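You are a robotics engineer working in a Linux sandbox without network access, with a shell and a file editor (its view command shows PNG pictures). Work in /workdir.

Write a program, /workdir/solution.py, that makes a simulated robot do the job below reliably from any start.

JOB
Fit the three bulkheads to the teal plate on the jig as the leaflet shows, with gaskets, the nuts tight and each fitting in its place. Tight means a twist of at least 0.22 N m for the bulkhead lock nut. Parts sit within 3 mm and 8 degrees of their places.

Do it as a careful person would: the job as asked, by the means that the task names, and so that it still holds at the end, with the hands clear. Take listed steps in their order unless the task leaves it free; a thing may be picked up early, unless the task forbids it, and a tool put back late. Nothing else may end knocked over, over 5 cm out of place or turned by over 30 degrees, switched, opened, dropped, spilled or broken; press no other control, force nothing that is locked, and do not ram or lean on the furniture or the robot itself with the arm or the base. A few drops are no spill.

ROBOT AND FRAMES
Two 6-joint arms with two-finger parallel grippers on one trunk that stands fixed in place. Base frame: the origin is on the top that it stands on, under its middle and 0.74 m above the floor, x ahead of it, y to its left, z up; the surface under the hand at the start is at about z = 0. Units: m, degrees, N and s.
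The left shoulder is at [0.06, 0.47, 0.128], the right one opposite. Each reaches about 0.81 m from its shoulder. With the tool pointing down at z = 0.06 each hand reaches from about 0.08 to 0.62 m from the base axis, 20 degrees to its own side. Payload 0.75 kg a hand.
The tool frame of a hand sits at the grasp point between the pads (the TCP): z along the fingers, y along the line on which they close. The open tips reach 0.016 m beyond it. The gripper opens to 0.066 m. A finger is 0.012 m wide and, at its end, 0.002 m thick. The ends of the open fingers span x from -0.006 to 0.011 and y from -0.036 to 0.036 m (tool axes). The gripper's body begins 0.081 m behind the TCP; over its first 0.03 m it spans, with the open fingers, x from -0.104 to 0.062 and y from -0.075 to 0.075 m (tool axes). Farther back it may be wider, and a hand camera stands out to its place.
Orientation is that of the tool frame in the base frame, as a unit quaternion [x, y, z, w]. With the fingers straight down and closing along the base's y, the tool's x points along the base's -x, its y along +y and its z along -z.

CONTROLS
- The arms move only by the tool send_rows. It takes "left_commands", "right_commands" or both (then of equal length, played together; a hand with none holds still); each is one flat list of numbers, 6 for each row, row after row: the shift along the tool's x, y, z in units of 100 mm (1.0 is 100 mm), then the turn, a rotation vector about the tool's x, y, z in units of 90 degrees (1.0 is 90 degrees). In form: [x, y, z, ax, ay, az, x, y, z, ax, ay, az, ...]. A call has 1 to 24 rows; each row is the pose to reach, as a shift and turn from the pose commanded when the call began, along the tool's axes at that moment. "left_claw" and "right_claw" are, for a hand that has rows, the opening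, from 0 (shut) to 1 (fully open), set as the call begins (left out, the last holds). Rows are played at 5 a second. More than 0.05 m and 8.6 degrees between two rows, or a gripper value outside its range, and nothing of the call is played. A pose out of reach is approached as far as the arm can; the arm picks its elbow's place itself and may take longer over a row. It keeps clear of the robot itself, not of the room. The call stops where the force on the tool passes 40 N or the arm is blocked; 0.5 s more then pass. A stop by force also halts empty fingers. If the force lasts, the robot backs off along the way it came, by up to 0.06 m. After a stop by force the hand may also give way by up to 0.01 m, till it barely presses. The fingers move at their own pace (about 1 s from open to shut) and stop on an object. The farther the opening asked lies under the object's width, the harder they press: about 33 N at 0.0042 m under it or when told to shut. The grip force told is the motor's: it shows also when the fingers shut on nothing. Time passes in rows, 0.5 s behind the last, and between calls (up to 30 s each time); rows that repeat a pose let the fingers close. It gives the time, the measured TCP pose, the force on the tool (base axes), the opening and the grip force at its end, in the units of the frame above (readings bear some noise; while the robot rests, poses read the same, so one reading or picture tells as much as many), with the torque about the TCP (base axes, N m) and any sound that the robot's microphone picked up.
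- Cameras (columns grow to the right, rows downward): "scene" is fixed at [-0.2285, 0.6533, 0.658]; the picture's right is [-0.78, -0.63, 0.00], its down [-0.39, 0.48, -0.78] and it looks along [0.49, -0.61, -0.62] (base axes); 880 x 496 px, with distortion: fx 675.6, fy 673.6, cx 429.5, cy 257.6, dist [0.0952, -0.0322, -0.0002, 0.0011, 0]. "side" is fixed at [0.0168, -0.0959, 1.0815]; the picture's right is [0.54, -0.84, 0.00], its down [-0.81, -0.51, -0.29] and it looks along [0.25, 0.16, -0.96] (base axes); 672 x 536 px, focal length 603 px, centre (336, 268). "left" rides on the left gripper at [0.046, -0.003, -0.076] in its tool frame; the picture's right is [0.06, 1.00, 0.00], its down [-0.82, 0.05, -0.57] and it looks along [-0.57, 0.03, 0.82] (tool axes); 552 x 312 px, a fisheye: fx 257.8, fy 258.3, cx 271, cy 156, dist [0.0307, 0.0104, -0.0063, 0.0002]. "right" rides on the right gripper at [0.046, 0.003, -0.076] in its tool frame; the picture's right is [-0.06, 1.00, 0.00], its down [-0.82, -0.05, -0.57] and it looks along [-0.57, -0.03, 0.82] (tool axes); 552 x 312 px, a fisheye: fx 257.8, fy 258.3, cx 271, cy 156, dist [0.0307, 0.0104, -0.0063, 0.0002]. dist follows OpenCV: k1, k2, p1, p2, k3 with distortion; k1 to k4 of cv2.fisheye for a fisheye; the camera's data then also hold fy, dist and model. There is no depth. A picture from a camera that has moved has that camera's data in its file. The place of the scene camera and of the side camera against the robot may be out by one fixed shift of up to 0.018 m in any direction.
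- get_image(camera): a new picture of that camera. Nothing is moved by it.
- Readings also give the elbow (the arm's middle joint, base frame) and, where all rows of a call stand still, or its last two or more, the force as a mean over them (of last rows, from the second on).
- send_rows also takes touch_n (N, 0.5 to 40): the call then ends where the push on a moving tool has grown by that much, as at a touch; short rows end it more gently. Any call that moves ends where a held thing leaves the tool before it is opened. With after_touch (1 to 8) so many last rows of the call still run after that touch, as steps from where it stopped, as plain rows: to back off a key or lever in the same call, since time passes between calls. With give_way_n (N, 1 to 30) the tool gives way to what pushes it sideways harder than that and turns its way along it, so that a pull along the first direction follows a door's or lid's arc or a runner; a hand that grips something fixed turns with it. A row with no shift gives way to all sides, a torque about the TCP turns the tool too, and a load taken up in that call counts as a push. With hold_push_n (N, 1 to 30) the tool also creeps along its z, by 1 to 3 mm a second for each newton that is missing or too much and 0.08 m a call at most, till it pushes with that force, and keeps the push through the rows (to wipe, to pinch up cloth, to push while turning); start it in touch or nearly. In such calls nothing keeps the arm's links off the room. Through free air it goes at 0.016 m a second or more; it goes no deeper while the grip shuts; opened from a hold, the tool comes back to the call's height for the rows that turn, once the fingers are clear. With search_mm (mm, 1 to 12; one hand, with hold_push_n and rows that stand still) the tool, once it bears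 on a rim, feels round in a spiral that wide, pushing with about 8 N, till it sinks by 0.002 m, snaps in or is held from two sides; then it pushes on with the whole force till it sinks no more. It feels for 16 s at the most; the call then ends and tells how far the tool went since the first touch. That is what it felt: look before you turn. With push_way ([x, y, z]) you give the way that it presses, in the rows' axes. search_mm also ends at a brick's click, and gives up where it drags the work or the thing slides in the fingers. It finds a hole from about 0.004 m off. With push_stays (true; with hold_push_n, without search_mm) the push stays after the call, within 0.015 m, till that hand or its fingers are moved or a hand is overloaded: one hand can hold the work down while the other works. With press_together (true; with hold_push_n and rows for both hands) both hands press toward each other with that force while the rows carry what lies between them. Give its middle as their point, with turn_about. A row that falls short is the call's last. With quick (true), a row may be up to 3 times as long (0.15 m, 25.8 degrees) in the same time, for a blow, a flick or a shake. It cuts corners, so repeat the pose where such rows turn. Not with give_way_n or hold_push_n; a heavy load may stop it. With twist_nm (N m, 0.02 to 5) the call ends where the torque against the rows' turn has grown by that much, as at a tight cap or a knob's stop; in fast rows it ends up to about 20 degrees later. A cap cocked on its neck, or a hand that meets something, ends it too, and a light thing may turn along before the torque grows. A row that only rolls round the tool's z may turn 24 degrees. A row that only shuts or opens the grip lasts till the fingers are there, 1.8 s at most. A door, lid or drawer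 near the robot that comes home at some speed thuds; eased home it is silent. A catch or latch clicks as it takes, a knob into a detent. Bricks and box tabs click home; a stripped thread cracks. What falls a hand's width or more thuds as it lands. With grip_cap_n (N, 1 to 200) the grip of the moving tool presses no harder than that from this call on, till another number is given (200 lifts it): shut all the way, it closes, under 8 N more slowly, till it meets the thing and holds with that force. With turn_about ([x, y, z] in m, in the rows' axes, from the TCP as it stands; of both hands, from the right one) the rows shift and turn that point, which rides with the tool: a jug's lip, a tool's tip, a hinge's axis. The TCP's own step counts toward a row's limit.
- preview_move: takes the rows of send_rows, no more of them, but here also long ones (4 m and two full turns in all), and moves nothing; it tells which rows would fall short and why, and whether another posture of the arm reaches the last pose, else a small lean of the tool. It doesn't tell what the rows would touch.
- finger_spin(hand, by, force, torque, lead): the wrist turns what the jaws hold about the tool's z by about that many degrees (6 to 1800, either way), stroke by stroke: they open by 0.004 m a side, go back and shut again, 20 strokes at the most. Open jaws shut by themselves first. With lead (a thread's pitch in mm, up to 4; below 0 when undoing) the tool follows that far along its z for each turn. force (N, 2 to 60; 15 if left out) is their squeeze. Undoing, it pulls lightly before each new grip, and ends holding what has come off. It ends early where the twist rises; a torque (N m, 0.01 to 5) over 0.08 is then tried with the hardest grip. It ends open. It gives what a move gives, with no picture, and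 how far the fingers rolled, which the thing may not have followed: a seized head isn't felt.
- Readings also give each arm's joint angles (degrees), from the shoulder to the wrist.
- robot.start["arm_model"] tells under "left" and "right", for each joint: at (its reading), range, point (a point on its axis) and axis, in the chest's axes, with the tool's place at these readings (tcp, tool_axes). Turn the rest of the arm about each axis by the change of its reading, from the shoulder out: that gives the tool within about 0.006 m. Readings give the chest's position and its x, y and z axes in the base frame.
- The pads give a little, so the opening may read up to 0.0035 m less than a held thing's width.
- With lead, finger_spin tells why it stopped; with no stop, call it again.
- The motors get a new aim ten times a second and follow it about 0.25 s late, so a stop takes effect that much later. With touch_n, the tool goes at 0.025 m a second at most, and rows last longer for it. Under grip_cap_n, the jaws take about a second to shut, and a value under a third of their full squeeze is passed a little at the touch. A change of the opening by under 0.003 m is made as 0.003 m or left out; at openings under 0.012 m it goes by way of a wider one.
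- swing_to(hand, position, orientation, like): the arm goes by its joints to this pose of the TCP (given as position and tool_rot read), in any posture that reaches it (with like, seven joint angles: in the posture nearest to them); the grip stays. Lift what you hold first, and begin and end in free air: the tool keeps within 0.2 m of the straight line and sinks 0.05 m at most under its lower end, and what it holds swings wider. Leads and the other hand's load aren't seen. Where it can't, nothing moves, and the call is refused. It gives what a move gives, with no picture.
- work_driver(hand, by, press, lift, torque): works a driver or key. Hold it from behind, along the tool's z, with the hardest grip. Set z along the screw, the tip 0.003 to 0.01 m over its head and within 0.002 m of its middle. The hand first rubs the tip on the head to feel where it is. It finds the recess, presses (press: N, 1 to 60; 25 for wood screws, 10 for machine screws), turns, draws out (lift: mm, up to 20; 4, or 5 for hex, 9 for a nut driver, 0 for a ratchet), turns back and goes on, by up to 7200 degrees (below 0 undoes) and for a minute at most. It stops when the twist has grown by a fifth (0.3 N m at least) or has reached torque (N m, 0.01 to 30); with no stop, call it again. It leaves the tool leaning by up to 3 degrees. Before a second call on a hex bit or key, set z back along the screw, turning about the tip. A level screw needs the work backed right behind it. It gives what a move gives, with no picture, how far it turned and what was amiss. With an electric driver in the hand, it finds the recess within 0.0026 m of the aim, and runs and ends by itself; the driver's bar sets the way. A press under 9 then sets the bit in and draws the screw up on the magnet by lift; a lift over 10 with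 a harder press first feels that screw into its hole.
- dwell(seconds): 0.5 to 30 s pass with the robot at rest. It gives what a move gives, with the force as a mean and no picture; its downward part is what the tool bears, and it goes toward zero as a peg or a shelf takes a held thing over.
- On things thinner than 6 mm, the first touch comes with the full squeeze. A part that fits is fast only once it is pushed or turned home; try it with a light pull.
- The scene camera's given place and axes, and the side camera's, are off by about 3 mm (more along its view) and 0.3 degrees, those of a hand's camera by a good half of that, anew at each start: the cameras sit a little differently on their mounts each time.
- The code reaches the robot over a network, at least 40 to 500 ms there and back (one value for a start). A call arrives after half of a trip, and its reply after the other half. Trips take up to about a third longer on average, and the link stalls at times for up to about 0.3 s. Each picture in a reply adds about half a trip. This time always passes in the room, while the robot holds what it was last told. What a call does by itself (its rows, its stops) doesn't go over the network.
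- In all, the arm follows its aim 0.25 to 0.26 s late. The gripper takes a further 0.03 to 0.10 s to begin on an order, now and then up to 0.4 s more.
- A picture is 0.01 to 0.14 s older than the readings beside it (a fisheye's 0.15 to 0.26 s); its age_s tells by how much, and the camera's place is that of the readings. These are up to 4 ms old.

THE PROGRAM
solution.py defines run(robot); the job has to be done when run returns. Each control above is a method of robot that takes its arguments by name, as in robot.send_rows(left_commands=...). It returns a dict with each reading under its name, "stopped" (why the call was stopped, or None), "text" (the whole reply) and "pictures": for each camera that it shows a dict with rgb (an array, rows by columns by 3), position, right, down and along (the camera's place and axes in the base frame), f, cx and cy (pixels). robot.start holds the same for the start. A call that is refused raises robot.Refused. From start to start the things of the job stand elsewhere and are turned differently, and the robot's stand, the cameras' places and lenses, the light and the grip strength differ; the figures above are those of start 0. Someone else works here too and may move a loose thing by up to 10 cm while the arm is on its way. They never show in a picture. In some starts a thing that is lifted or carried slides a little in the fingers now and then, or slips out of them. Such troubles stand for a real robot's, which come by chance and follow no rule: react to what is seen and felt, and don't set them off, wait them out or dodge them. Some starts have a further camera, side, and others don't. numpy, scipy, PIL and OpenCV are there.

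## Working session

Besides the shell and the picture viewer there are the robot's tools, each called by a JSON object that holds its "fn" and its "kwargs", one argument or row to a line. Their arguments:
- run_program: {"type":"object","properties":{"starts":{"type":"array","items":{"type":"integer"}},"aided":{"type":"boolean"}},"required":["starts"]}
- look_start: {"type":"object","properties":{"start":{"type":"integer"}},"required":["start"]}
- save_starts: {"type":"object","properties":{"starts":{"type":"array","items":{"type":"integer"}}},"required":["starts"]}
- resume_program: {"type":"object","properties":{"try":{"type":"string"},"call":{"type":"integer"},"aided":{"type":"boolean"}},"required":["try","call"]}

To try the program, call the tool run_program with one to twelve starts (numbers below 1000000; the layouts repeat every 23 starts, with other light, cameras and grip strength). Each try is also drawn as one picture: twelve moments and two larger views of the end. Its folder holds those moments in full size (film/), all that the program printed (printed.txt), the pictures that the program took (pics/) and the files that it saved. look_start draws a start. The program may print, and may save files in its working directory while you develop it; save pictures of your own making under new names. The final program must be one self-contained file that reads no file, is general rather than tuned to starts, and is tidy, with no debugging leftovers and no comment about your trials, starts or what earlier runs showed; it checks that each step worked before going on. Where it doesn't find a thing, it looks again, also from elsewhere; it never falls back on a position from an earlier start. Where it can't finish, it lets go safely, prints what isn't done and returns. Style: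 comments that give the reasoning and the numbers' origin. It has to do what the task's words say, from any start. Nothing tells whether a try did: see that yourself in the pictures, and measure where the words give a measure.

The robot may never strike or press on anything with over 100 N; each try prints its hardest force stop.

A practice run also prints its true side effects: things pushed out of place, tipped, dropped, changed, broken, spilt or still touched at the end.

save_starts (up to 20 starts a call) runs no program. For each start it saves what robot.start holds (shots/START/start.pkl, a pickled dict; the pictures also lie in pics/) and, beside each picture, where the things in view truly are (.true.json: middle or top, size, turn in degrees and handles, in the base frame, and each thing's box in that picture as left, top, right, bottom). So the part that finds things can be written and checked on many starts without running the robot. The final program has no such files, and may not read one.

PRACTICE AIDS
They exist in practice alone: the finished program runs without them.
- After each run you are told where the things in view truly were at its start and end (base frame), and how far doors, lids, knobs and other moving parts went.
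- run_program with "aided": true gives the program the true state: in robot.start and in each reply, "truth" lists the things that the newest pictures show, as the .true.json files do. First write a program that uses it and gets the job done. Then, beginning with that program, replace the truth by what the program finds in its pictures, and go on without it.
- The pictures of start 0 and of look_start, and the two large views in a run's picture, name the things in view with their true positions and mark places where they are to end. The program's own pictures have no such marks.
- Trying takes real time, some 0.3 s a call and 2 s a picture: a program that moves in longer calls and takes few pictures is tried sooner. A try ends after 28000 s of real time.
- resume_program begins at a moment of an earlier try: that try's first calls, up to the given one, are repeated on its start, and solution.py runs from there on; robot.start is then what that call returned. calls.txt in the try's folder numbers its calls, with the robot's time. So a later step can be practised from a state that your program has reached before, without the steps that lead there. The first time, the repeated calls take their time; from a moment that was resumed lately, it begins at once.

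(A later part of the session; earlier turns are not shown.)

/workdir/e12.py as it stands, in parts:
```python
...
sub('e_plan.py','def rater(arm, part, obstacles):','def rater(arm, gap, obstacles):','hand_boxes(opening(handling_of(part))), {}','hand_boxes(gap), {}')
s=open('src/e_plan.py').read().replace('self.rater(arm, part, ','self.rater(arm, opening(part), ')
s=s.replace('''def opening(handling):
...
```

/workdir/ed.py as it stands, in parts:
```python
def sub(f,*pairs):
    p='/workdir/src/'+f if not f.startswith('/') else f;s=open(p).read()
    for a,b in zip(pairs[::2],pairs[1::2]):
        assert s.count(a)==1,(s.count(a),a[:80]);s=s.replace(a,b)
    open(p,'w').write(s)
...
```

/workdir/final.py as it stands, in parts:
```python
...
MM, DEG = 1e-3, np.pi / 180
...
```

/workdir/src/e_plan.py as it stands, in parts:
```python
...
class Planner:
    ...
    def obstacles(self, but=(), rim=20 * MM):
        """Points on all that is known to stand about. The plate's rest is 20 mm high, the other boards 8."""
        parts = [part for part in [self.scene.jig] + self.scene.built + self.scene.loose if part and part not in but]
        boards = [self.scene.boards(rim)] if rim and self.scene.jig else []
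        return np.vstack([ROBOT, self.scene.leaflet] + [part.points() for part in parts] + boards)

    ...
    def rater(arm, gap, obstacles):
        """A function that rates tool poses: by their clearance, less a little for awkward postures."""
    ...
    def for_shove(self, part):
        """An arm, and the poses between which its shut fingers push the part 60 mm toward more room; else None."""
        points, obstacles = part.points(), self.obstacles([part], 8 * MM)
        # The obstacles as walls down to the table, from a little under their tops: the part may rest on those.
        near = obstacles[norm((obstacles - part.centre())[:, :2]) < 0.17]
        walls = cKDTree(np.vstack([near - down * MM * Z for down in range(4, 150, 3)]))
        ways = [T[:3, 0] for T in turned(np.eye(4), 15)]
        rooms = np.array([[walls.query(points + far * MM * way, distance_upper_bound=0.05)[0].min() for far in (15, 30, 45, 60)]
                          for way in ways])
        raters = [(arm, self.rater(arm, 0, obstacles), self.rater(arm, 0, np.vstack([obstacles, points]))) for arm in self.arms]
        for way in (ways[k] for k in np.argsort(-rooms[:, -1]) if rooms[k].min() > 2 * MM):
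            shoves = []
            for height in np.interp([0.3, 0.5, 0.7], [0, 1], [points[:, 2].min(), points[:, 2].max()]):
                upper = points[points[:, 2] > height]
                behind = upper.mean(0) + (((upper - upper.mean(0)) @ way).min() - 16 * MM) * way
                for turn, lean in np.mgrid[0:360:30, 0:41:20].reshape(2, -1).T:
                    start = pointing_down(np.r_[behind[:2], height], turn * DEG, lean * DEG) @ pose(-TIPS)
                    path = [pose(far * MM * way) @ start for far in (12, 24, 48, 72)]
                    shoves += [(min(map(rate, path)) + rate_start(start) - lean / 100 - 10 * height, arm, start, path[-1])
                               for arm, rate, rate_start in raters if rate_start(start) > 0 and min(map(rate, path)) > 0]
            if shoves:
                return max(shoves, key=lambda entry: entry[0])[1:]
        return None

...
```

```bash
cd /workdir && cat src/a_arm.py
```

```text
"""Fits three bulkheads, with gaskets, lock nuts and fittings, to the plate on the jig.

The parts leave about a millimetre of play, but the hands are truly several millimetres and
degrees from where they are read. So everything is measured with the hand cameras: models of
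the parts are laid on the edges in each picture, and every fit also calibrates the arm that took
it. The fixed cameras are too far off to add to that.

The leaflet's order is kept: bulkheads into the pockets, gaskets onto their stubs, the plate,
the nuts, and then the fittings. A part counts as fitted only once it was felt to be home and a
picture shows it there. One that is moved, dropped or toppled is sought and taken up again.
"""
from collections import namedtuple

import cv2
import numpy as np
from scipy.linalg import block_diag
from scipy.spatial import cKDTree
from scipy.spatial.transform import Rotation

MM, DEG = 1e-3, np.pi / 180
X, Y, Z = np.eye(3)


class Trouble(Exception):
    """A step did not work out."""


class Stopped(Trouble):
    """The robot ended a move early."""


class Lost(Trouble):
    """A part is no longer where it was, on the table or in the fingers."""

    def __init__(self, part):
        super().__init__(f"lost sight or hold of a {part.kind}")
        self.part = part


# ---------------------------------------------------------------- poses (4 x 4 matrices)

def pose(at=(0, 0, 0), turn=(0, 0, 0)):
    T = np.eye(4)
    T[:3, :3] = cv2.Rodrigues(np.asarray(turn, float))[0]
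    T[:3, 3] = at
    return T


def inverse(T):
    return np.linalg.inv(T)


def apply(T, points):
    return np.asarray(points) @ T[:3, :3].T + T[:3, 3]


def nudge(T, twist):
    """T shifted by twist[:3] and turned about its own origin by twist[3:], in the outer axes."""
    moved = pose(turn=twist[3:]) @ T
    moved[:3, 3] = T[:3, 3] + twist[:3]
    return moved


def twist_between(A, B):
    return np.r_[B[:3, 3] - A[:3, 3], Rotation.from_matrix(B[:3, :3] @ A[:3, :3].T).as_rotvec()]


def lever(offset):
    """Turns the twist of a body into its twist about a point that lies so far from its origin."""
    L = np.eye(6)
    L[:3, 3:] = np.cross(np.eye(3), offset).T
    return L


def raised(T, height):
    return pose(height * Z) @ T


def pointing_down(at, heading=0.0, lean=0.0):
    """Tool pose whose camera looks toward the heading; a lean tips the fingers that way too."""
    return pose(at, heading * Z) @ pose(turn=(np.pi - lean) * Y)


def norm(v):
    return np.linalg.norm(v, axis=-1)


def unit(v):
    return v / np.maximum(norm(v), 1e-12)[..., None]


# ---------------------------------------------------------------- the arms

# Links and joint ranges as in robot.start["arm_model"], the ranges less a few degrees.
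UPPER, FOREARM, HAND = np.array([0.05955, 0, 0.3]), 0.3, 0.1997
FLANGE = pose(turn=90 * DEG * Y)
LOWEST, HIGHEST = np.array([[-167, -97, 5, -101, 10, -167], [167, 68, 174, 101, 122, 167]]) * DEG
STRETCH, ROOMY_STRETCH = 0.6, 0.594  # shoulder to wrist at most, and with some to spare; the arm is straight at 0.606
STEADY = 0.555  # beyond this the hand wobbles by 2 mm and more, as the elbow is nearly straight
OPEN = 66 * MM
STIFFNESS = np.array([240, 240, 240, 30, 30, 30])  # N m a radian, from pushes on the jig
# What the true tool may differ by from the readings (one sigma): joint zeros, sag of the three
# pitch joints, the stand of the arm, the seat of the hand, and a rest that is new in each posture.
ARM_DOUBT = np.r_[np.array([0.7, 0.7, 0.7, 1.5, 1.5, 2.0]) * DEG, [0.4 * DEG] * 3,
                  [1.5 * MM] * 3, [0.15 * DEG] * 3, [1.0 * MM] * 3, [0.2 * DEG] * 3,
                  [0.4 * MM] * 3, [0.08 * DEG] * 3]
POSTURE_REST = slice(21, 27)


class Arm:
    """Kinematics of one arm with their calibration, and moves that allow for joint friction."""

    def __init__(self, robot, name):
        self.robot, self.name = robot, name
        self.side = 1 if name == "left" else -1
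        self.shoulder = np.array([0.06, 0.47 * self.side, 0.128])
        self.errors = np.zeros(len(ARM_DOUBT))
        self.extra_lag = np.zeros((2, 6))  # learnt on the spot, for falling and rising angles
        self.held, self.hold, self.grip_gap = None, None, 0  # the part in the fingers, its pose in the tool frame, the gap
        self.read(robot.start)
        self.aim, self.aim_known = self.q.copy(), False

    def chain(self, q):
        """Pose of the TCP as the robot reckons it at the joint angles q, and its Jacobian."""
        s = self.side
        links = ((-s * Z, q[0], 0 * X), (Y, q[1], UPPER), (Y, q[2] - 90 * DEG, FOREARM * X),
                 (-s * X, q[3], 0 * X), (Y, q[4], HAND * X), (-s * X, q[5], 0 * X))
        T, axes, pivots = pose(self.shoulder), [], []
        for axis, angle, link in links:
            axes.append(T[:3, :3] @ axis)
            pivots.append(T[:3, 3])
            T = T @ pose(turn=axis * angle)
            T[:3, 3] += T[:3, :3] @ link
        return T @ FLANGE, np.c_[np.cross(axes, T[:3, 3] - pivots), axes].T

    def unchain(self, T):
        """The inverse of chain, with the elbow up and the wrist bent down."""
        x, y, h = T[:3, 3] - HAND * T[:3, 2] - self.shoulder
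        heading = np.arctan2(y, x)
        upper, fore = self.elbow_angles(np.hypot(x, y), h)
        M = pose(turn=(90 * DEG - upper - fore) * Y) @ pose(turn=-heading * Z) @ T @ FLANGE.T
        s = -self.side
        return np.array([s * heading, upper, fore, s * np.arctan2(M[1, 0], -M[2, 0]),
                         np.arccos(np.clip(M[0, 0], -1, 1)), s * np.arctan2(M[0, 1], M[0, 2])])

    @staticmethod
    def elbow_angles(out, up):
        """Shoulder and elbow angle that put the wrist so far out and up from the shoulder."""
        d, a, b = np.hypot(out, up), norm(UPPER), FOREARM
        inner = np.arccos(np.clip(np.array([(a * a - b * b + d * d) / a, (b * b - a * a + d * d) / b]) / (2 * d), -1, 1))
        upper = np.arctan2(out, up) - inner[0] - np.arctan2(UPPER[0], UPPER[2])
        return upper, np.arctan2(out, up) + inner[1] - upper

    @staticmethod
    def wrist(q):
        """How far out and up from the shoulder the wrist is."""
        out, _, up = apply(pose(turn=q[1] * Y), UPPER + apply(pose(turn=q[2] * Y), FOREARM * Z))
        return np.array([out, up])

    @staticmethod
    def loads(q):
        """Gravity's moment on shoulder, elbow and wrist pitch, each about 1 when held out level."""
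        fore, hand = np.sin(q[1] + q[2]), np.sin(q[1] + q[2] + q[4])
        return np.array([[0, np.sin(q[1] + 0.2) + 0.6 * fore, 0, 0, 0, 0], [0, 0, fore, 0, 0, 0], [0, 0, 0, 0, 2 * hand, 0]]).T

    def tool(self, q=None):
        """Where the tool truly is when the joints read q."""
        q, e = self.q if q is None else q, self.errors
        stand = pose(self.shoulder + e[9:12], e[12:15]) @ pose(-self.shoulder)
        seat = e[15:21] + e[POSTURE_REST]
        return stand @ self.chain(q + e[:6] + self.loads(q) @ e[6:9])[0] @ pose(seat[:3], seat[3:])

    def sensitivity(self, q):
        """The twist of the true tool for a change of each of the errors."""
        T, J = self.chain(q)
        seat = block_diag(T[:3, :3], T[:3, :3])
        return np.c_[J, J @ self.loads(q), lever(T[:3, 3] - self.shoulder), seat, seat]

    def angles(self, T, rounds=3):
        """The readings at which the tool truly is at T."""
        q = self.unchain(T)
        for _ in range(rounds):
            q = self.unchain(self.chain(q)[0] @ inverse(self.tool(q)) @ T)
        return q

    def reaches(self, T):
        """An empty hand keeps some reach to spare, as a part never sits in it quite as planned."""
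        q = self.angles(T, 1)
        spare = 0 if self.held else 1
        return bool(np.all((LOWEST + 3 * DEG * spare < q) & (q < HIGHEST - 3 * DEG * spare))
                    and norm(self.wrist(q)) < (ROOMY_STRETCH if spare else STRETCH) and self.wrist(q)[0] > 0.11)

    def read(self, reply):
        # The angles come in steps of 0.1 degrees; the position is five times finer and refines them.
        q = np.delete(reply[self.name + "_joint angles"], 2) * DEG
        T, J = self.chain(q)
        self.q = q + np.linalg.pinv(J[:3]) @ (reply[self.name + "_position"] - T[:3, 3])
        self.gap, self.reply = reply[self.name + "_finger_gap"], reply

    def dead_band(self, q):
        """Middle and half width of the lead over a joint within which it stands still.

        Measured by coming to one posture from both sides; the shoulder's grows with the reach."""
        out = self.wrist(q)[0]
        return (np.array([0, 0.22 - 3.35 * out, -0.38, 0, 0, 0]) * DEG,
                np.array([0.17, 0.5 + 1.5 * out, 0.42, 0.19, 0.28, 0.2]) * DEG)

    def play(self, aims, gap=None, **options):
        """Sends joint aims as rows."""
        rows, last = [], self.aim
        for aim in aims:  # rows may be 50 mm and 8.6 degrees apart
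            step = twist_between(self.chain(last)[0], self.chain(aim)[0])
            pieces = int(max(norm(step[:3]) / 0.045, norm(step[3:]) / (8 * DEG))) + 1
            rows += list(np.linspace(last, aim, pieces + 1)[1:])
            last = aim
        if gap is not None:
            options[self.name + "_claw"] = float(np.clip(gap / OPEN, 0, 1))
        for batch in np.array_split(rows, -(-len(rows) // 22)):  # 22 rows stay under half a turn
            start = inverse(self.chain(self.aim)[0])
            steps = [twist_between(np.eye(4), start @ self.chain(q)[0]) for q in batch]
            commands = (np.array(steps) / np.repeat([0.1, 90 * DEG], 3)).ravel().tolist()
            reply = self.robot.send_rows(**{self.name + "_commands": commands}, **options)
            self.aim = batch[-1]
            stopped = reply["stopped"] or "out of reach" in reply["text"]
            self.absorb(reply, stopped)
            if self.held and ("left the tool" in reply["text"] or self.gap < self.grip_gap - 4 * MM):
                part, self.held = self.held, None
                part.T = self.tool() @ self.hold
                raise Lost(part)
            if stopped:
                raise Stopped(f"the {self.name} arm was stopped")

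    def absorb(self, reply, aim_lost):
        """Takes a reply in. After a stop the robot aims at its readings, and sags into the dead band."""
        self.read(reply)
        if aim_lost:
            middle, half = self.dead_band(self.q)
            self.aim, self.aim_known = self.q + np.clip(0, middle - half, middle + half), False

    def follow(self, path, push=0 * Z, **options):
        """Moves along joint angles, leading each joint by its friction and by what a push bends it.

        The last row takes the lead back, or the joints would creep on."""
        aims, last, way = [], self.q, np.zeros(6)
        for q in path:
            way = np.where(abs(q - last) > 1e-5, np.sign(q - last), way)
            middle, half = self.dead_band(q)
            middle += push @ self.chain(q)[1][:3] / STIFFNESS
            aims.append(q + middle + way * (half + np.where(way > 0, self.extra_lag[1], self.extra_lag[0])))
            last = q
        self.play(aims + [aims[-1], last + middle], **options)

    @staticmethod
    def ease(length):
        """Fractions of a way that is so many rows long at full speed, with a soft start and end."""
        t = np.linspace(0, 1, int(1.4 * length) + 2)[1:]
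        return 0.2 * t + 0.8 * t * t * (3 - 2 * t)

    def go(self, T, speed=0.03, **options):
        """Straight to the true pose T, at so many metres a row."""
        start = self.tool()
        way = twist_between(start, T)
        fractions = self.ease(max(norm(way[:3]) / speed, norm(way[3:]) / (8 * DEG)))
        self.follow([self.angles(nudge(start, s * way)) for s in fractions], **options)

    def press(self, T, most):
        """Pushes straight down to T, as hard as it takes, up to so many newtons. Returns the height that is left.

        Meeting something hard at speed makes a blow of several times the push. So each step is spread over
        four rows (6 mm a second), the last ones are short, and the push is eased when the hand runs ahead."""
        force, left = 0, (self.tool() - T)[2, 3]
        while left > 0.8 * MM and force <= most:
            step, before = min(left + 0.5 * MM, (3 if force and left < 10 * MM else 5) * MM), left
            try:
                self.follow([self.angles(raised(T, left - k * step / 4)) for k in range(1, 5)], -force * Z)
            except Stopped:  # friction shows as force, so the 40 N stop may come early; it goes no farther then
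                return min(left, (self.tool() - T)[2, 3])
            left = (self.tool() - T)[2, 3]
            note("press", force, twist_between(T, self.tool()) / np.repeat([MM, DEG], 3), self.reply[self.name + "_contact_force"])
            force += 5 if before - left < step / 2 else -5 if force and before - left > 1.2 * step else 0
        self.follow([self.q])
        return left

    def feel_in(self, T):
        """Lets the robot feel round for the hole that the held part just misses. Returns the height left to T."""
        try:
            self.play([self.aim] * 2, hold_push_n=6, search_mm=4, push_way=(-self.tool()[2, :3]).tolist())
        except Stopped:  # which is also how it ends when the part has sunk in
            pass
        self.absorb(self.reply, True)
        return (self.tool() - T)[2, 3]

    def roll(self, angle, pace, gap=None, **options):
        """Turns the last joint alone, clockwise from above, by so much a row. A new gap is waited for.

        Tells whether it got through without a stop."""
        turns = np.r_[np.zeros(0 if gap is None else 3), np.linspace(0, angle, int(abs(angle) / pace) + 2)[1:], angle, angle]
        options[self.name + "_commands"] = np.outer(turns / (90 * DEG), np.eye(6)[5]).ravel().tolist()
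        if gap is not None:
            options[self.name + "_claw"] = gap / OPEN
        reply = self.robot.send_rows(**options)
        self.aim = self.aim - self.side * angle * np.eye(6)[5]
        self.absorb(reply, reply["stopped"])
        return not reply["stopped"]

    def twist(self):
        return self.reply[self.name + "_torque"][2]

    def anchor(self):
        """Makes the aim known again: rows are relative to it, but swing_to is absolute."""
        aim = self.q + self.dead_band(self.q)[0]
        T = self.chain(aim)[0]
        self.read(self.robot.swing_to(hand=self.name, position=T[:3, 3].tolist(),
                                      orientation=Rotation.from_matrix(T[:3, :3]).as_quat().tolist(),
                                      like=np.insert(aim / DEG, 2, 0).tolist()))
        self.aim, self.aim_known = aim, True

    def route(self, T, height, reach):
        """Joint angles to T in three legs: up to the TCP height, in to the reach and round the waist, and down."""
        def polar(q):
            return np.r_[q[0], self.wrist(q), q[3], q[1] + q[2] + q[4], q[5]]

        def joints(p):  # a hand that leans may have to give up some of that on the way up
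            upper, fore = self.elbow_angles(p[1], p[2])
            return np.clip([p[0], upper, fore, p[3], p[4] - upper - fore, p[5]], LOWEST, HIGHEST)

        def leg(*corners):
            path = []
            for a, b in zip(corners, corners[1:]):
                rows = max(abs(b - a) / [0.035 / a[1], 0.035, 0.035, 6 * DEG, 6 * DEG, 9 * DEG])
                path += [joints(a + s * (b - a)) for s in self.ease(rows)] if rows > 0.03 else []
            return path

        def lifted(p, z):
            return np.r_[p[:2], max(p[2], min(p[2] + height - z, np.sqrt(max(ROOMY_STRETCH ** 2 - p[1] ** 2, 0)))), p[3:]]

        ends = [(polar(self.q), self.tool()[2, 3]), (polar(self.angles(T)), T[2, 3])]
        ups = [p[2] + max(height - z, 0) for p, z in ends]
        out = min(ends[0][0][1], ends[1][0][1], np.sqrt(ROOMY_STRETCH ** 2 - max(ups) ** 2), reach)
        first, last = (lifted(p, z) for p, z in ends)
        return (leg(ends[0][0], first),
                leg(first, np.r_[first[0], out, max(ups), first[3:]], np.r_[last[0], out, max(ups), last[3:]], last),
                leg(last, ends[1][0]))

    def travel(self, route, **options):
        up, over, down = route
        self.extra_lag[:] = 0
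        if up:
            self.follow(up, **options)
        if not self.aim_known:
            self.anchor()
        self.follow(over + down or [self.q], **options)

    def set_gap(self, gap, rows=1, **options):
        self.play([self.aim] * rows, gap, **options)

    def correct(self, T, point, height_too):
        """One fine step toward T, exact for a point of the tool.

        The elbow is left alone, as it sticks most: waist and wrist pitch steer sideways, the
        shoulder sets the height and the last joint the heading."""
        now = self.tool()
        way = twist_between(now @ pose(point), T @ pose(point))
        J = lever(now[:3, :3] @ point) @ self.chain(self.q)[1]
        joints, axes = ([0, 4, 5, 1], [0, 1, 5, 2]) if height_too else ([0, 4, 5], [0, 1, 5])
        step = np.zeros(6)
        step[joints] = np.linalg.solve(J[np.ix_(axes, joints)], way[axes])
        step[abs(step) < np.array([0.012, 0, 0, 0, 0.03, 0.2]) * DEG] = 0
        self.step(step)

    def step(self, step):
        goal = self.q + step
        self.follow([self.q + s * step for s in self.ease(abs(step).max() / DEG)])
        for j in np.nonzero(step)[0]:
            lag = self.extra_lag[int(step[j] > 0)]
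            lag[j] = np.clip(lag[j] + 0.6 * np.sign(step[j]) * (goal - self.q)[j], -0.3 * DEG, 0.4 * DEG)

    def settle(self, T, point=0 * Z, within=0.5 * MM, height_within=1.5 * MM):
        """Brings a point of the tool to where it is in the pose T, as near as a dozen steps get it."""
        for _ in range(12):
            way = twist_between(self.tool() @ pose(point), T @ pose(point))
            if norm(way[3:5]) > 1.1 * DEG or norm(way[:2]) > 4 * MM or abs(way[2]) > max(3 * MM, height_within):
                self.step(self.angles(T) - self.q)
            elif norm(way[:2]) > within or abs(way[2]) > height_within or abs(way[5]) > 0.5 * DEG:
                self.correct(T, point, abs(way[2]) > 0.7 * height_within)
            else:
                return
```

```bash
cd /workdir && cat src/d_scene.py
```

```text
# ---------------------------------------------------------------- what lies where

COUNT = dict(bulkhead=3, gasket=3, plate=1, nut=3, barb=1, pipe=1, valve=1)
FITTINGS = ("valve", "pipe", "barb")  # from left to right, as the leaflet shows them from above
WARM, DARK = ("red", "orange"), ("black", "grey")
# Blobs of these colours hint at these kinds, if their area (square mm) is plausible.
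HINTS = {("teal",): dict(plate=(5000, 22000)), ("blue",): dict(pipe=(250, 4000)),
         WARM: dict(gasket=(300, 1600), valve=(25, 900)), ("white",): dict(valve=(150, 4000)),
         DARK: dict(bulkhead=(700, 5000), nut=(400, 5000), barb=(200, 5000))}
# What a colour may pass for in gloss or shadow.
ALIKE = dict(black=DARK + ("shade",), grey=DARK + ("shade",), blue=DARK + ("blue",), red=WARM, teal=("teal",),
             bore=DARK + ("blue",), white=("white", "table", "shade"), shade=DARK + ("white", "table", "shade"))
# Heights (mm) of what a thing may lie on: its rest or board, or the table.
LEVELS = dict(gasket=(17, 0), plate=(20, 0))
# Headings to try for a standing part; round ones need one.
HEADINGS = dict(bulkhead=(0, 20, 40), plate=range(0, 180, 6), valve=range(0, 360, 30))
# Other ways to rest, as the axis' angle from upright and a spin about the axis. They follow from
# the shapes: two rims touch the table, or the valve's handle does, alone or with the body or the foot.
TOPPLED = dict(pipe=((86.6, 0),), barb=((90, 0), (80, 0), (101, 0)), valve=((90, 67), (90, -67), (90, 0), (54, 0)),
               bulkhead=((108, 0), (180, 0), (180, 30)), nut=((105, 0), (180, 0)),
               gasket=((20, 0), (45, 0), (70, 0)))  # a gasket may lean on anything
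# The leaflet's ink, by which its stand is found. It is 0.42 m wide, 0.265 m high and leans back by 0.16 m.
INK = np.array([[" .:#".index(mark) for mark in row] for row in (
    " :....:........:::...       ",
    " .     :.   :::   .:.:    . ",
    "       .    :::   ....   .. ",
    "                            ",
    " ####:: ..: .  : .   .###:. ",
    "     .  .::::..::#:: .::##: ",
    "                            ",
    "      ..     .       ...... ",
    " .   .#:.                   ",
    "               . .          ",
    "  :  .  ..: . .###:: ###### ",
    " :##:#. ::#.:  .::##.:::::: ",
    "          ..:               ",
    "                            ")], np.float32)
PLAY = np.array([0.4 * MM, 0.4 * MM, 0.3 * MM, 0.3 * DEG, 0.3 * DEG, 1.5 * DEG])  # of a part in its seat, one sigma
TOP = np.mgrid[-0.12:0.62:0.006, -0.75:0.75:0.006, 0:1].reshape(3, -1).T  # a grid over the table


def upright(part):
    return part.T[2, 2] > np.cos(25 * DEG)


def looseness(part):
    """How far (one sigma) a part that lies about may be from where it is thought to be."""
    if abs(part.T[2, 2]) < 0.9:
        return np.array([20 * MM, 20 * MM, (5 if part.perched else 2) * MM, 4 * DEG, 4 * DEG, 20 * DEG])
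    height = 5 if part.perched or part.kind in FITTINGS else 0.2  # fittings may stand on an 8 mm board
    tilt = 4 if part.perched else 0.2
    return np.array([20 * MM, 20 * MM, height * MM, tilt * DEG, tilt * DEG, (20 if part.kind in HEADINGS else 0.01) * DEG])


def toppled(kind):
    """The other ways to rest, at every heading."""
    return [pose(turn=heading * DEG * Z) @ pose(turn=tilt * DEG * Y) @ pose(turn=spin * DEG * Z)
            for tilt, spin in TOPPLED.get(kind, ()) for heading in range(0, 360 if tilt < 180 else 1, 20)]


def in_reach_zone(points):
    """The top in front of the robot, without the arms' and the trunk's feet."""
    x, y = points[..., 0], abs(points[..., 1])
    return (-0.12 < x) & (x < 0.62) & (y < 0.75) & (np.hypot(x - 0.06, y - 0.47) > 0.1) & (np.hypot(x, y) > 0.06)


def colours_of(view, names):
    """The pixels whose nearest colour of the palette is one of these, with the table as white."""
    if view.colours is None:
        rows, columns = np.indices(view.free.shape)[:, ::4, ::4].reshape(2, -1)
        on_top = in_reach_zone(view.at_height(np.c_[columns, rows], 0)) & view.free[rows, columns]
        logs = view.logs[rows, columns][on_top if on_top.sum() > 50 else view.free[rows, columns]]
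        table = np.median(logs[logs[:, 2] >= np.percentile(logs[:, 2], 60)], 0)
        off = (view.logs - table + LOG_COLOUR[0]).astype(np.float32)[:, :, None] - LOG_COLOUR[:COLOUR["bore"]].astype(np.float32)
        view.colours = np.where(view.free, ((off ** 2).sum(3) - 2.5 * off.mean(3) ** 2).argmin(2), -1)
    return np.isin(view.colours, [COLOUR[name] for name in names]).astype(np.uint8)


def filled(view, part, others):
    """The share of the part's face that is in sight and has about its colour."""
    left, top, width, height = cv2.boundingRect(hull(view, part.points()))
    step = int(np.sqrt(width * height) / 30) + 1
    pixels = np.mgrid[left:left + width:step, top:top + height:step].reshape(2, -1).T
    pixels = pixels[view.shows(pixels)]
    rays = view.rays(pixels)
    depth, colour, who = cast([part], view.eye, rays)
    clear, good = depth < cast(others, view.eye, rays)[0] + 5 * MM, np.zeros(len(pixels), bool)
    for name, alike in ALIKE.items():
        good |= (colour == COLOUR[name]) & (colours_of(view, alike)[pixels[:, 1], pixels[:, 0]] > 0)
    return (good & clear).sum() / max((who == 0).sum(), 1)


def reds_at(view, points):
    """Whether the picture is red at each of those points that it shows."""
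    pixels = view.project(points)
    column, row = pixels[view.shows(pixels)].round().astype(int).T
    return colours_of(view, WARM)[row, column] > 0


def handle_in_view(view, T):
    """For a valve at T, how many points along its handle show red. Others count little against it: they may be in shade."""
    points = apply(T, np.linspace([29.7, 0, 33], [29.7, 0, 77], 23) * MM)
    in_sight = cast([Part("valve", T)], view.eye, unit(points - view.eye))[1] == COLOUR["red"]
    return (reds_at(view, points[in_sight]) - 0.2).sum()


def hull(view, points):
    return cv2.convexHull(view.project(points).round().astype(np.int32))


def find_leaflet(views):
    """Points all over the leaflet's face: slides its ink along each plane that it may stand in."""
    up, across = np.meshgrid(np.linspace(0.965, 0.035, len(INK)), np.arange(0.55, -0.55, -0.015), indexing="ij")
    strip, inks, best = np.stack([0.16 * up, across, 0.265 * up], -1), [], (0, np.zeros((0, 3)))
    for view in views:
        thin = cv2.morphologyEx(view.logs.mean(2), cv2.MORPH_BLACKHAT, np.ones((21, 21), np.uint8))
        inks.append(cv2.GaussianBlur(np.minimum(thin, 0.7) * view.free, (0, 0), 3).astype(np.float32))
    for x in np.arange(0.3, 0.62, 0.01):
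        for heading in np.arange(-24, 25, 3) * DEG:
            points = apply(pose(x * X, heading * Z), strip)
            seen = sum(sample(ink, view.project(points)) for view, ink in zip(views, inks))
            scores = cv2.matchTemplate(seen, INK, cv2.TM_CCOEFF_NORMED)[0]
            if scores.max() > best[0]:
                best = scores.max(), points[:, scores.argmax():scores.argmax() + INK.shape[1]].reshape(-1, 3)
    return best


class Scene:
    """Finds and follows the parts, and calibrates the arms on them as a Kalman filter would."""

    def __init__(self, robot, arms):
        self.robot, self.arms = robot, arms
        self.jig, self.loose, self.built, self.leaflet = None, [], [], np.zeros((0, 3))
        self.votes = np.zeros((3, len(TOP)))  # how often each spot was seen, as wood, and as bare table
        # The filter's state: the errors of both arms, then the pose of the jig.
        self.doubt = np.diag(np.r_[ARM_DOUBT, ARM_DOUBT, 0.05, 0.05, 1e-5, 1e-5, 1e-5, 0.2] ** 2)
        for arm in arms:
            picture = robot.start["pictures"][arm.name]
            arm.given_mount = arm.mount = inverse(arm.chain(arm.q)[0]) @ camera_pose(picture)
            arm.sight = View(picture, arm, arm.q, arm.mount)  # for working out what a pose would show
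            self.find_mount(arm.sight)

    def over_jig(self, points, margin):
        return (abs(apply(inverse(self.jig.T), points)[..., :2]) < np.array([140, 45]) * MM + margin).all(-1)

    def everything(self):
        return ([self.jig] if self.jig else []) + self.built + self.loose + [arm.held for arm in self.arms if arm.held]

    @staticmethod
    def find_mount(view):
        """The camera sits up to some millimetres off its given place; the open fingers tell by how much."""
        arm, shift = view.arm, np.zeros(3)
        if arm.mount is not arm.given_mount or view.gap < OPEN - 1 * MM:
            return
        for reach in (9, 6, 4, 2):
            edges = view.finger_edges()
            found = view.match(edges, reach)
            for _ in range(3):
                misfit, slope = view.misfit(found["own"], found)
                weighted = slope.T / (1 + (3 * misfit / reach) ** 2)
                shift += np.linalg.solve(weighted @ slope + np.eye(3) / 0.005 ** 2, weighted @ misfit)
                view.T = pose(shift) @ arm.given_mount
        if (abs(misfit) < 0.8).sum() > 0.7 * len(edges):
            arm.mount = view.T

    def photo(self, arm):
        picture = self.robot.get_image(camera=arm.name)["pictures"][arm.name]
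        view = View(picture, arm, arm.unchain(camera_pose(picture) @ inverse(arm.given_mount)), arm.mount)
        self.find_mount(view)
        self.place(view)
        return view

    def block(self, arm):
        return np.arange(len(ARM_DOUBT)) + self.arms.index(arm) * len(ARM_DOUBT)

    def place(self, view):
        """Gives the view its pose, and forgets the part of the arm's error that was another posture's."""
        arm, rest = view.arm, self.block(view.arm)[POSTURE_REST]
        arm.errors[POSTURE_REST] = self.doubt[rest] = self.doubt[:, rest] = 0
        self.doubt[rest, rest] = ARM_DOUBT[POSTURE_REST] ** 2
        view.T = arm.tool(view.q) @ arm.mount
        if arm.held:
            arm.held.T = arm.tool(view.q) @ arm.hold

    def influence(self, view):
        """How the twists of the camera and of the jig depend on the filter's state."""
        G, to_camera = np.zeros((12, len(self.doubt))), lever(view.T[:3, :3] @ -inverse(view.arm.mount)[:3, 3])
        G[:6, self.block(view.arm)], G[6:, -6:] = to_camera @ view.arm.sensitivity(view.q), np.eye(6)
        return G

    def keep(self, G, before, twists, after):
        """Hands what a fit found out about the camera and the jig on to the filter's state."""
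        gain = self.doubt @ G.T @ np.linalg.inv(before)
        self.doubt -= gain @ (before - after) @ gain.T
        self.doubt = (self.doubt + self.doubt.T) / 2
        for arm in self.arms:
            arm.errors += gain[self.block(arm)] @ twists

    def calibrate(self, view):
        """Learns from the jig and from what is built on it, if the view shows enough of them."""
        parts, camera, G = [self.jig] + self.built, view.T, self.influence(view)
        for part in self.built:
            part.T = self.jig.T @ part.seat
        before, poses = G @ self.doubt @ G.T, [part.T for part in parts]
        outlines = [view.outline(part, self.everything()) for part in parts]
        counts = [len(edges) for edges in outlines]
        if sum(counts) < 30:
            return
        # The built parts go with the jig, but for their play.
        tied = block_diag(np.eye(6), np.vstack([lever((part.T - self.jig.T)[:3, 3]) for part in parts]))
        doubt = tied @ before @ tied.T + np.diag(np.r_[np.zeros(12), np.tile(PLAY, len(self.built))] ** 2)
        spread = np.sqrt(np.trace(before[3:6, 3:6]) + np.trace(before[6:9, 6:9]) / norm(self.jig.centre() - view.eye) ** 2)
        shift, _ = view.best_shift(np.concatenate(outlines), np.clip(3 * spread * view.focal[0], 4, 30))
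        twists, after = fit(view, parts, self.everything(), doubt, (6, 4, 2, 2), [shift] * len(parts))
        note("jig score", np.average([part.score for part in parts], weights=counts), twists[:3] * 1e3)
        if np.average([part.score for part in parts], weights=counts) >= 0.4:
            self.keep(G, before, twists[:12], after[:12, :12])
        else:
            view.T = camera
            for part, T in zip(parts, poses):
                part.T = T

    def in_hand(self, view, fresh=False):
        """Measures how the held part sits in the fingers. Later views only count if it has clearly slid."""
        def measure(swivel, scale, reach):
            part.T, part.score = tool @ pose(TIPS, swivel * DEG * Y) @ pose(-TIPS) @ arm.hold, 0.0
            edges, slack = view.outline(part, others), lever((part.T - tool @ pose(TIPS))[:3, 3]) @ axes * sigmas * scale
            if len(edges) >= 12:
                fit(view, [part], others, block_diag(1e-12 * np.eye(6), slack @ slack.T), (5, 3, 2), [view.best_shift(edges, reach)[0]])
            return part.score * (part.score > 0.6 * part.fair), inverse(tool) @ part.T

        arm, part, others = view.arm, view.arm.held, self.everything()
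        tool = view.T @ inverse(arm.mount)
        part.T, axes = tool @ arm.hold, block_diag(tool[:3, :3], tool[:3, :3])
        # The pads set it sideways; it may slide between them and swivel about the fingertips.
        sigmas = np.array([0.8 * MM, 0.4 * MM, 0.8 * MM, 0.5 * DEG, 1 * DEG, (2 if part.kind in HEADINGS else 0.01) * DEG])
        as_was = view.rate(part, others)
        score, hold = max([(as_was, arm.hold)] + ([measure(0, 1, 6)] if fresh else []), key=lambda entry: entry[0])
        swivels = (0, -12, 12, -24, 24, -36, 36) if score < part.fair else (0,)
        slid = [measure(swivel, [4, 1, 4, 1, 4, 2], 15) for swivel in swivels]
        score, best = max([(score + 0.25, hold)] + slid, key=lambda entry: entry[0])
        note("hold" if best is hold else "SLID", as_was, score, twist_between(arm.hold, best) / np.repeat([MM, DEG], 3))
        arm.hold, part.T = best, tool @ best

    def learn(self, view, parts):
        """Fits the camera and the given loose parts together and keeps what that tells."""
        G = self.influence(view)[:6]
        before = G @ self.doubt @ G.T
        doubt = block_diag(before, *[np.diag(looseness(part) ** 2) for part in parts])
        twists, after = fit(view, parts, self.everything(), doubt, (3, 2))
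        self.keep(G, before, twists[:6], after[:6, :6])

    def trial(self, view, part, reach, doubt=None):
        """Moves one part to where the picture shows it, if that is within so many pixels, and scores it."""
        G, camera, others = self.influence(view)[:6], view.T, self.everything()
        edges, part.score = view.outline(part, others), 0.0
        if len(edges) >= 12:
            doubt = block_diag(G @ self.doubt @ G.T, np.diag((looseness(part) if doubt is None else doubt) ** 2))
            fit(view, [part], others, doubt, (5, 3, 2), [view.best_shift(edges, reach)[0]])
        view.T = camera
        return part.score

    def find_handle(self, view, part, doubt=None):
        """A standing valve's body fits the picture at any heading, so its handle is sought all round."""
        if part.kind == "valve" and upright(part):
            turns = np.arange(-180, 180, 3) * DEG
            reds = np.array([handle_in_view(view, part.T @ pose(turn=turn * Z)) for turn in turns])
            turn = np.angle(np.exp(1j * turns)[reds > 0.8 * reds.max()].sum())
            other = Part("valve", part.T @ pose(turn=turn * Z), part.perched)
            self.trial(view, other, 6, doubt)
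            part.score, part.T = max(((each.score * (handle_in_view(view, each.T) >= 0), each.T) for each in (part, other)),
                                     key=lambda entry: entry[0])

    def blobs(self, view, colours):
        """Middle (pixels) and area (square mm) of the patches of these colours that nothing known explains."""
        mask, known = colours_of(view, colours), np.zeros(view.free.shape, np.uint8)
        rows, columns = np.nonzero(cv2.dilate(mask, np.ones((7, 7), np.uint8)))
        _, colour, who = cast(self.everything(), view.eye, view.rays(np.c_[columns, rows]))
        known[rows, columns] = (who >= 0) & np.isin(colour, [COLOUR[name] for name in colours + ("shade",)])
        mask[cv2.dilate(known, np.ones((7, 7), np.uint8)) > 0] = 0
        _, _, stats, middles = cv2.connectedComponentsWithStats(mask)
        for pixels, middle in zip(stats[1:, cv2.CC_STAT_AREA], middles[1:]):
            spot = view.at_height(middle, 0.015)[0]
            distance = norm(spot - view.eye)
            printed = len(self.leaflet) and cv2.pointPolygonTest(hull(view, self.leaflet), tuple(middle), False) > 0
            if pixels >= 10 and in_reach_zone(spot) and distance < 0.55 and not printed:
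                yield middle, pixels * (distance / view.focal[0] / MM) ** 2

    def guesses(self, view, kind, colours, middle, fallen):
        """The part in each of its resting poses, with its coloured piece at the blob's middle.

        A fallen one may have toppled, and may have landed on the work or on a board."""
        rests, levels = [pose(turn=heading * DEG * Z) for heading in HEADINGS.get(kind, (0,))], LEVELS.get(kind, (0,))
        if fallen:
            rests += toppled(kind)
            spot = view.at_height(middle, 0.03)[0]
            if self.over_jig(spot, 20 * MM):
                levels += (19, 28, 38, 50)
            elif norm((self.boards() - spot)[:, :2]).min(initial=FAR) < 25 * MM:
                levels += (8, 16)
        coloured = np.vstack([solid.points for solid in SHAPES[kind] if solid.colour in [COLOUR[name] for name in colours]])
        for rest in rests:
            for level in levels:
                part = Part(kind, rest, level not in LEVELS.get(kind, (0,)) or kind == "gasket" and rest[2, 2] < 0.99)
                part.T = raised(rest, level * MM - part.points()[:, 2].min())
                anchor = apply(part.T, (coloured.min(0) + coloured.max(0)) / 2)
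                part.T = pose(view.at_height(middle, anchor[2])[0] - anchor) @ part.T
                yield part

    def best_of(self, view, guesses, share=0.8):
        """The guess that fits the picture best, of those with such a share of them in sight."""
        ranked = []
        for part in guesses:
            if view.shows(view.project(part.points())).mean() > share:
                edges = view.outline(part)
                if len(edges) >= 20:
                    ranked.append((view.best_shift(edges, view.pixels(part, 12 * MM))[1], part))
        ranked = [part for rating, part in sorted(ranked, key=lambda entry: -entry[0]) if rating > 0.3]
        best = [part for kind in SHAPES for part in [part for part in ranked if part.kind == kind][:2]]
        return max(best, key=lambda part: self.trial(view, part, view.pixels(part, 12 * MM)), default=None)

    def find_jig(self, view):
        """Any ring of the pockets' size may be any of the three; the jig lies about across the robot."""
        rings = [view.at_height(middle, 24 * MM)[0] * [1, 1, 0] for middle, area in self.blobs(view, WARM) if 150 < area < 2000]
        jig = self.best_of(view, (Part("jig", pose(ring, heading * DEG * Z) @ pose(x * MM * X))
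                                  for ring in rings for x in STATIONS for heading in range(-114, -65, 6)), 0.7)
        self.jig = jig if jig and jig.score > 0.6 else None

    def in_sight(self, view, part):
        return (norm(part.centre() - view.eye) < 0.5 and view.shows(view.project(part.points())).mean() > 0.8
                and len(view.outline(part, self.everything())) > 0.8 * len(view.outline(part)))

    def missing(self):
        kinds = [part.kind for part in self.everything()]
        return [kind for kind, count in COUNT.items() if kinds.count(kind) < count]

    def notice(self, views):
        """Takes in what pictures show of the loose parts: standing ones first, fallen ones if any are missing."""
        self.confirm(views)
        for fallen in (False, True):
            sought = self.missing() if fallen else COUNT
            for view in views:
                self.place(view)
                for colours, kinds in HINTS.items():
                    for middle, area in list(self.blobs(view, colours)):
                        fitting = [kind for kind, (least, most) in kinds.items() if kind in sought and least < area < most]
                        part = self.best_of(view, (guess for kind in fitting for guess in self.guesses(view, kind, colours, middle, fallen)))
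                        if part and part.score > part.fair and filled(view, part, self.everything()) > 0.65:
                            self.add(part.seen_in(view))
            self.confirm(views)

    def recognise(self, view, part):
        """A list of the part as this view shows it, or an empty one. From afar nut and bulkhead look alike."""
        guesses = [Part(part.kind, part.T, part.perched)]
        if part.kind in ("nut", "bulkhead") and upright(part):
            guesses += [Part(kind, part.T @ pose(turn=heading * DEG * Z), part.perched)
                        for kind, heading in (("nut", 0), ("bulkhead", 20), ("bulkhead", 40))]
        elif part.kind == "gasket" and (part.perched or not upright(part)):
            guesses += [Part("gasket", pose(part.T[:3, 3]) @ rest, True) for rest in toppled("gasket")]
        elif part.kind in FITTINGS and not upright(part):  # end for end, about its middle or its thickest part
            guesses += [Part(part.kind, part.T @ pose((part.height + more * MM) * Z, np.pi * X), part.perched) for more in (0, 20)]
        again = self.best_of(view, guesses, 0.5)
        if again:
            self.find_handle(view, again)
        return [again.seen_in(view)] if again and again.score > 0.6 * again.fair and filled(view, again, []) > 0.5 else []

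    def confirm(self, views):
        """Keeps each loose part that most of the views with it in sight bear out, as the best of them shows it."""
        for part in list(self.loose):
            found, expected = [], []
            for view in views:
                self.place(view)
                if self.in_sight(view, part):
                    expected.append(view)
            self.loose.remove(part)
            for view in expected:
                self.place(view)
                found += self.recognise(view, part)
            if 2 * len(found) > len(expected) or not expected:
                self.add(max(found or [part], key=Part.worth))

    def add(self, part):
        """Of two parts on one spot only the better seen one is real."""
        rivals = [other for other in self.loose if norm((other.centre() - part.centre())[:2]) < 35 * MM]
        if all(other.worth() < part.worth() for other in rivals):
            self.loose = [other for other in self.loose if other not in rivals] + [part]

    def at_seat(self, view, kind, seat):
        """The part as the view shows it, in its seat or hung up at some height over it."""
        tries = [Part(kind, raised(self.jig.T @ seat, lift * MM), True) for lift in (0, 6, 12, 18, 24)]
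        for k, part in enumerate(tries):
            doubt = np.array([MM, MM, 2 * MM, DEG, DEG, 2 * DEG]) * ([2, 2, 1.5, 4, 4, 2] if k else 1)
            self.trial(view, part, 9 if k else 4, doubt)
            self.find_handle(view, part, doubt)
            if kind == "gasket" and k == 0:  # red on the orange ring makes hardly any edge, so colour has to tell
                stub = apply(self.jig.T @ seat, np.mgrid[-8:9:4, -8:9:4, 14:25:2].reshape(3, -1).T * MM)
                part.score = (part.score + 0.2) * (reds_at(view, stub).sum() < 2)  # none of it hangs on the stub
            part.score *= filled(view, part, self.everything()) > 0.6
        if kind == "gasket":  # or it hangs askew on the stub's rim
            tries += self.recognise(view, Part(kind, raised(self.jig.T @ seat, 18 * MM), True))
        note("at seat", np.array([part.score for part in tries] + [0.0]) * 10)
        # The tries that are hung up have more freedom to fit, so they have to be clearly better.
        return max(tries, key=lambda part: part.score + 0.2 * (part is tries[0])).seen_in(view)

    def boards(self, rim=20 * MM):
        """Points on the wooden boards, taken to be so high at the rim; along the middle may be 28 mm pegs."""
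        seen, wood, _ = self.votes
        boards = (wood > 0.5 * seen) & (seen > 0) & ~self.over_jig(TOP, 10 * MM)
        inland = cKDTree(TOP[~boards]).query(TOP[boards])[0]
        return TOP[boards] + np.where(inland > 15 * MM, 28 * MM, rim)[:, None] * Z

    def vote(self, view):
        pixels = view.project(TOP + 8 * MM * Z)
        seen = np.nonzero(view.shows(pixels) & (norm(TOP - view.eye) < 0.5))[0]
        column, row = pixels[seen].round().astype(int).T
        self.votes[:, seen] += [np.ones(len(seen)), colours_of(view, ["wood"])[row, column],
                                colours_of(view, ["table", "white", "shade"])[row, column]]
```

```bash
cd /workdir && cat t54.py; ls runs | tail -30; nproc
```

```text
from off import *
def show(pl): return pl and (round(pl.rating,2),pl.arm.name,pl.seats,'lean',round(np.arccos(-(p.T@pl.grip)[2,2])/DEG),'slope',round(np.arcsin((p.T@pl.grip)[2,1])/DEG),apply(p.T@pl.grip,TIPS).round(3).tolist())
def sh(s): return s and (s[0].name,apply(s[1],TIPS).round(3).tolist(),apply(s[2],TIPS).round(3).tolist(),round(heading(s[1])/DEG),round(np.arccos(-s[1][2,2])/DEG))
o=Off('040_start1016');o.begin();S,P=o.S,o.P;o.build(5);S.loose=[p for p in S.loose if p.kind!='gasket']
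base=list(S.loose);seat=S.jig.T@pose([.085,0,.026]);jx,jy=S.jig.T[:2,3];print(jx,jy)
def ring(at,tilt,head): return pose(at)@pose(turn=head*DEG*Z)@pose(turn=tilt*DEG*Y)
cases={'1016':pickle.load(open('/tmp/g1016.pkl','rb'))[0]}
for t in (28,45,60,75):
    c,s=np.cos(t*DEG),np.sin(t*DEG)
    for side in (1,-1):
        cases[f'edge{t} {side}']=ring([jx+side*(.0445+.018/np.tan(t*DEG)-.022*c),jy+.03,.022*s],t,0 if side>0 else 180)
for h in (0,90,180): 
    cases[f'stub{h}']=ring([jx+.027*np.cos(h*DEG),jy-.085+.027*np.sin(h*DEG),.04],55,h)
    cases[f'round{h}']=ring([jx+.007*np.cos(h*DEG),jy-.085+.007*np.sin(h*DEG),.043],48,h)
for k,T in cases.items():
    p=Part('gasket',T,True);S.loose=base+[p];t=time.time();a=show(P.for_loose(p,seat));t1=time.time();print(k,a,'|',sh(P.for_shove(p)),round(t1-t,1),round(time.time()-t1,1))
o=Off('040_start1014');o.begin();S,P=o.S,o.P;o.build(12)
p=Part('valve',pickle.load(open('/tmp/v1014.pkl','rb'))[0]);S.loose=[p];t=time.time();s=P.for_shove(p);print(sh(s),time.time()-t)
p.T=pose((s[2]-s[1])[:3,3]*6/7)@p.T;print(show(P.for_loose(p,S.jig.T@pose([-.085,0,.032],-90*DEG*Z))))
036_start5
036_start7
036_start8
036_start9
037_start18
038_start18
039_start1000
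039_start1001
039_start1002
039_start1003
039_start1004
039_start1005
039_start1006
039_start1007
039_start1008
039_start1009
039_start1010
039_start1011
040_start1012
040_start1013
040_start1014
040_start1015
040_start1016
040_start1017
040_start1018
040_start1019
040_start1020
040_start1021
040_start1022
042_start1018
2
```

```bash
cd /workdir && cat ed.py && cat > e17.py <<'EOF'
from ed import *
sub('src/e_plan.py','''        raters = [(arm, self.rater(arm, 0, obstacles), self.rater(arm, 0, np.vstack([obstacles, points]))) for arm in self.arms]
        for way in (ways[k] for k in np.argsort(-rooms[:, -1]) if rooms[k].min() > 2 * MM):
''','''        ground = cKDTree(obstacles[:, :2])  # a hand needs room round the part at every height
        open_ends = rooms[:, -1].clip(max=0.05) + [ground.query((points + 60 * MM * way)[:, :2])[0].min() for way in ways]
        raters = [(arm, self.rater(arm, 0, obstacles), self.rater(arm, 0, np.vstack([obstacles, points]))) for arm in self.arms]
        for way in (ways[k] for k in np.argsort(-open_ends) if rooms[k].min() > 2 * MM):
''')
EOF
python e17.py && time python t54.py; sed -n 240,256p runs/040_start1016/calls.txt; sed -n 706,716p runs/040_start1014/calls.txt
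```

```text
def sub(f,*pairs):
    p='/workdir/src/'+f if not f.startswith('/') else f;s=open(p).read()
    for a,b in zip(pairs[::2],pairs[1::2]):
        assert s.count(a)==1,(s.count(a),a[:80]);s=s.replace(a,b)
    open(p,'w').write(s)
def between(f,a,b,new):
    p='/workdir/src/'+f;s=open(p).read();i=s.index(a);j=s.index(b,i+1) if b else len(s);open(p,'w').write(s[:i]+new+s[j:])
240 431.5 s send_rows
241 432.8 s send_rows
242 434.1 s send_rows
243 435.4 s send_rows
244 436.7 s send_rows
245 438.0 s send_rows
246 439.3 s send_rows
247 441.4 s send_rows
248 443.6 s send_rows
249 443.8 s get_image
250 448.3 s send_rows
251 451.6 s send_rows
252 454.9 s send_rows
253 455.0 s get_image
254 457.6 s send_rows
255 457.8 s get_image
256 460.3 s send_rows
706 1275.8 s send_rows
707 1277.9 s send_rows
708 1279.3 s send_rows
709 1282.9 s send_rows
710 1286.4 s send_rows
711 1289.9 s send_rows
712 1293.1 s send_rows
713 1293.2 s get_image
714 1299.2 s send_rows
715 1302.0 s send_rows
716 1302.1 s get_imageTraceback (most recent call last):
  File "/workdir/e17.py", line 2, in <module>
    sub('src/e_plan.py','''        raters = [(arm, self.rater(arm, 0, obstacles), self.rater(arm, 0, np.vstack([obstacles, points]))) for arm in self.arms]
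    ~~~^^^^^^^^^^^^^^^^^^^^^^^^^^^^^^^^^^^^^^^^^^^^^^^^^^^^^^^^^^^^^^^^^^^^^^^^^^^^^^^^^^^^^^^^^^^^^^^^^^^^^^^^^^^^^^^^^^^^^^^^^^^^^^^^^^^^^^^^^^^^^^^^^^^^
            for way in (ways[k] for k in np.argsort(-rooms[:, -1]) if rooms[k].min() > 2 * MM):
            ^^^^^^^^^^^^^^^^^^^^^^^^^^^^^^^^^^^^^^^^^^^^^^^^^^^^^^^^^^^^^^^^^^^^^^^^^^^^^^^^^^^
    ...<3 lines>...
            for way in (ways[k] for k in np.argsort(-open_ends) if rooms[k].min() > 2 * MM):
            ^^^^^^^^^^^^^^^^^^^^^^^^^^^^^^^^^^^^^^^^^^^^^^^^^^^^^^^^^^^^^^^^^^^^^^^^^^^^^^^^
    ''')
    ^^^^
  File "/workdir/ed.py", line 2, in sub
    p='/workdir/src/'+f if not f.startswith('/') else f;s=open(p).read()
                                                          ~~~~^^^
FileNotFoundError: [Errno 2] No such file or directory: '/workdir/src/src/e_plan.py'
```

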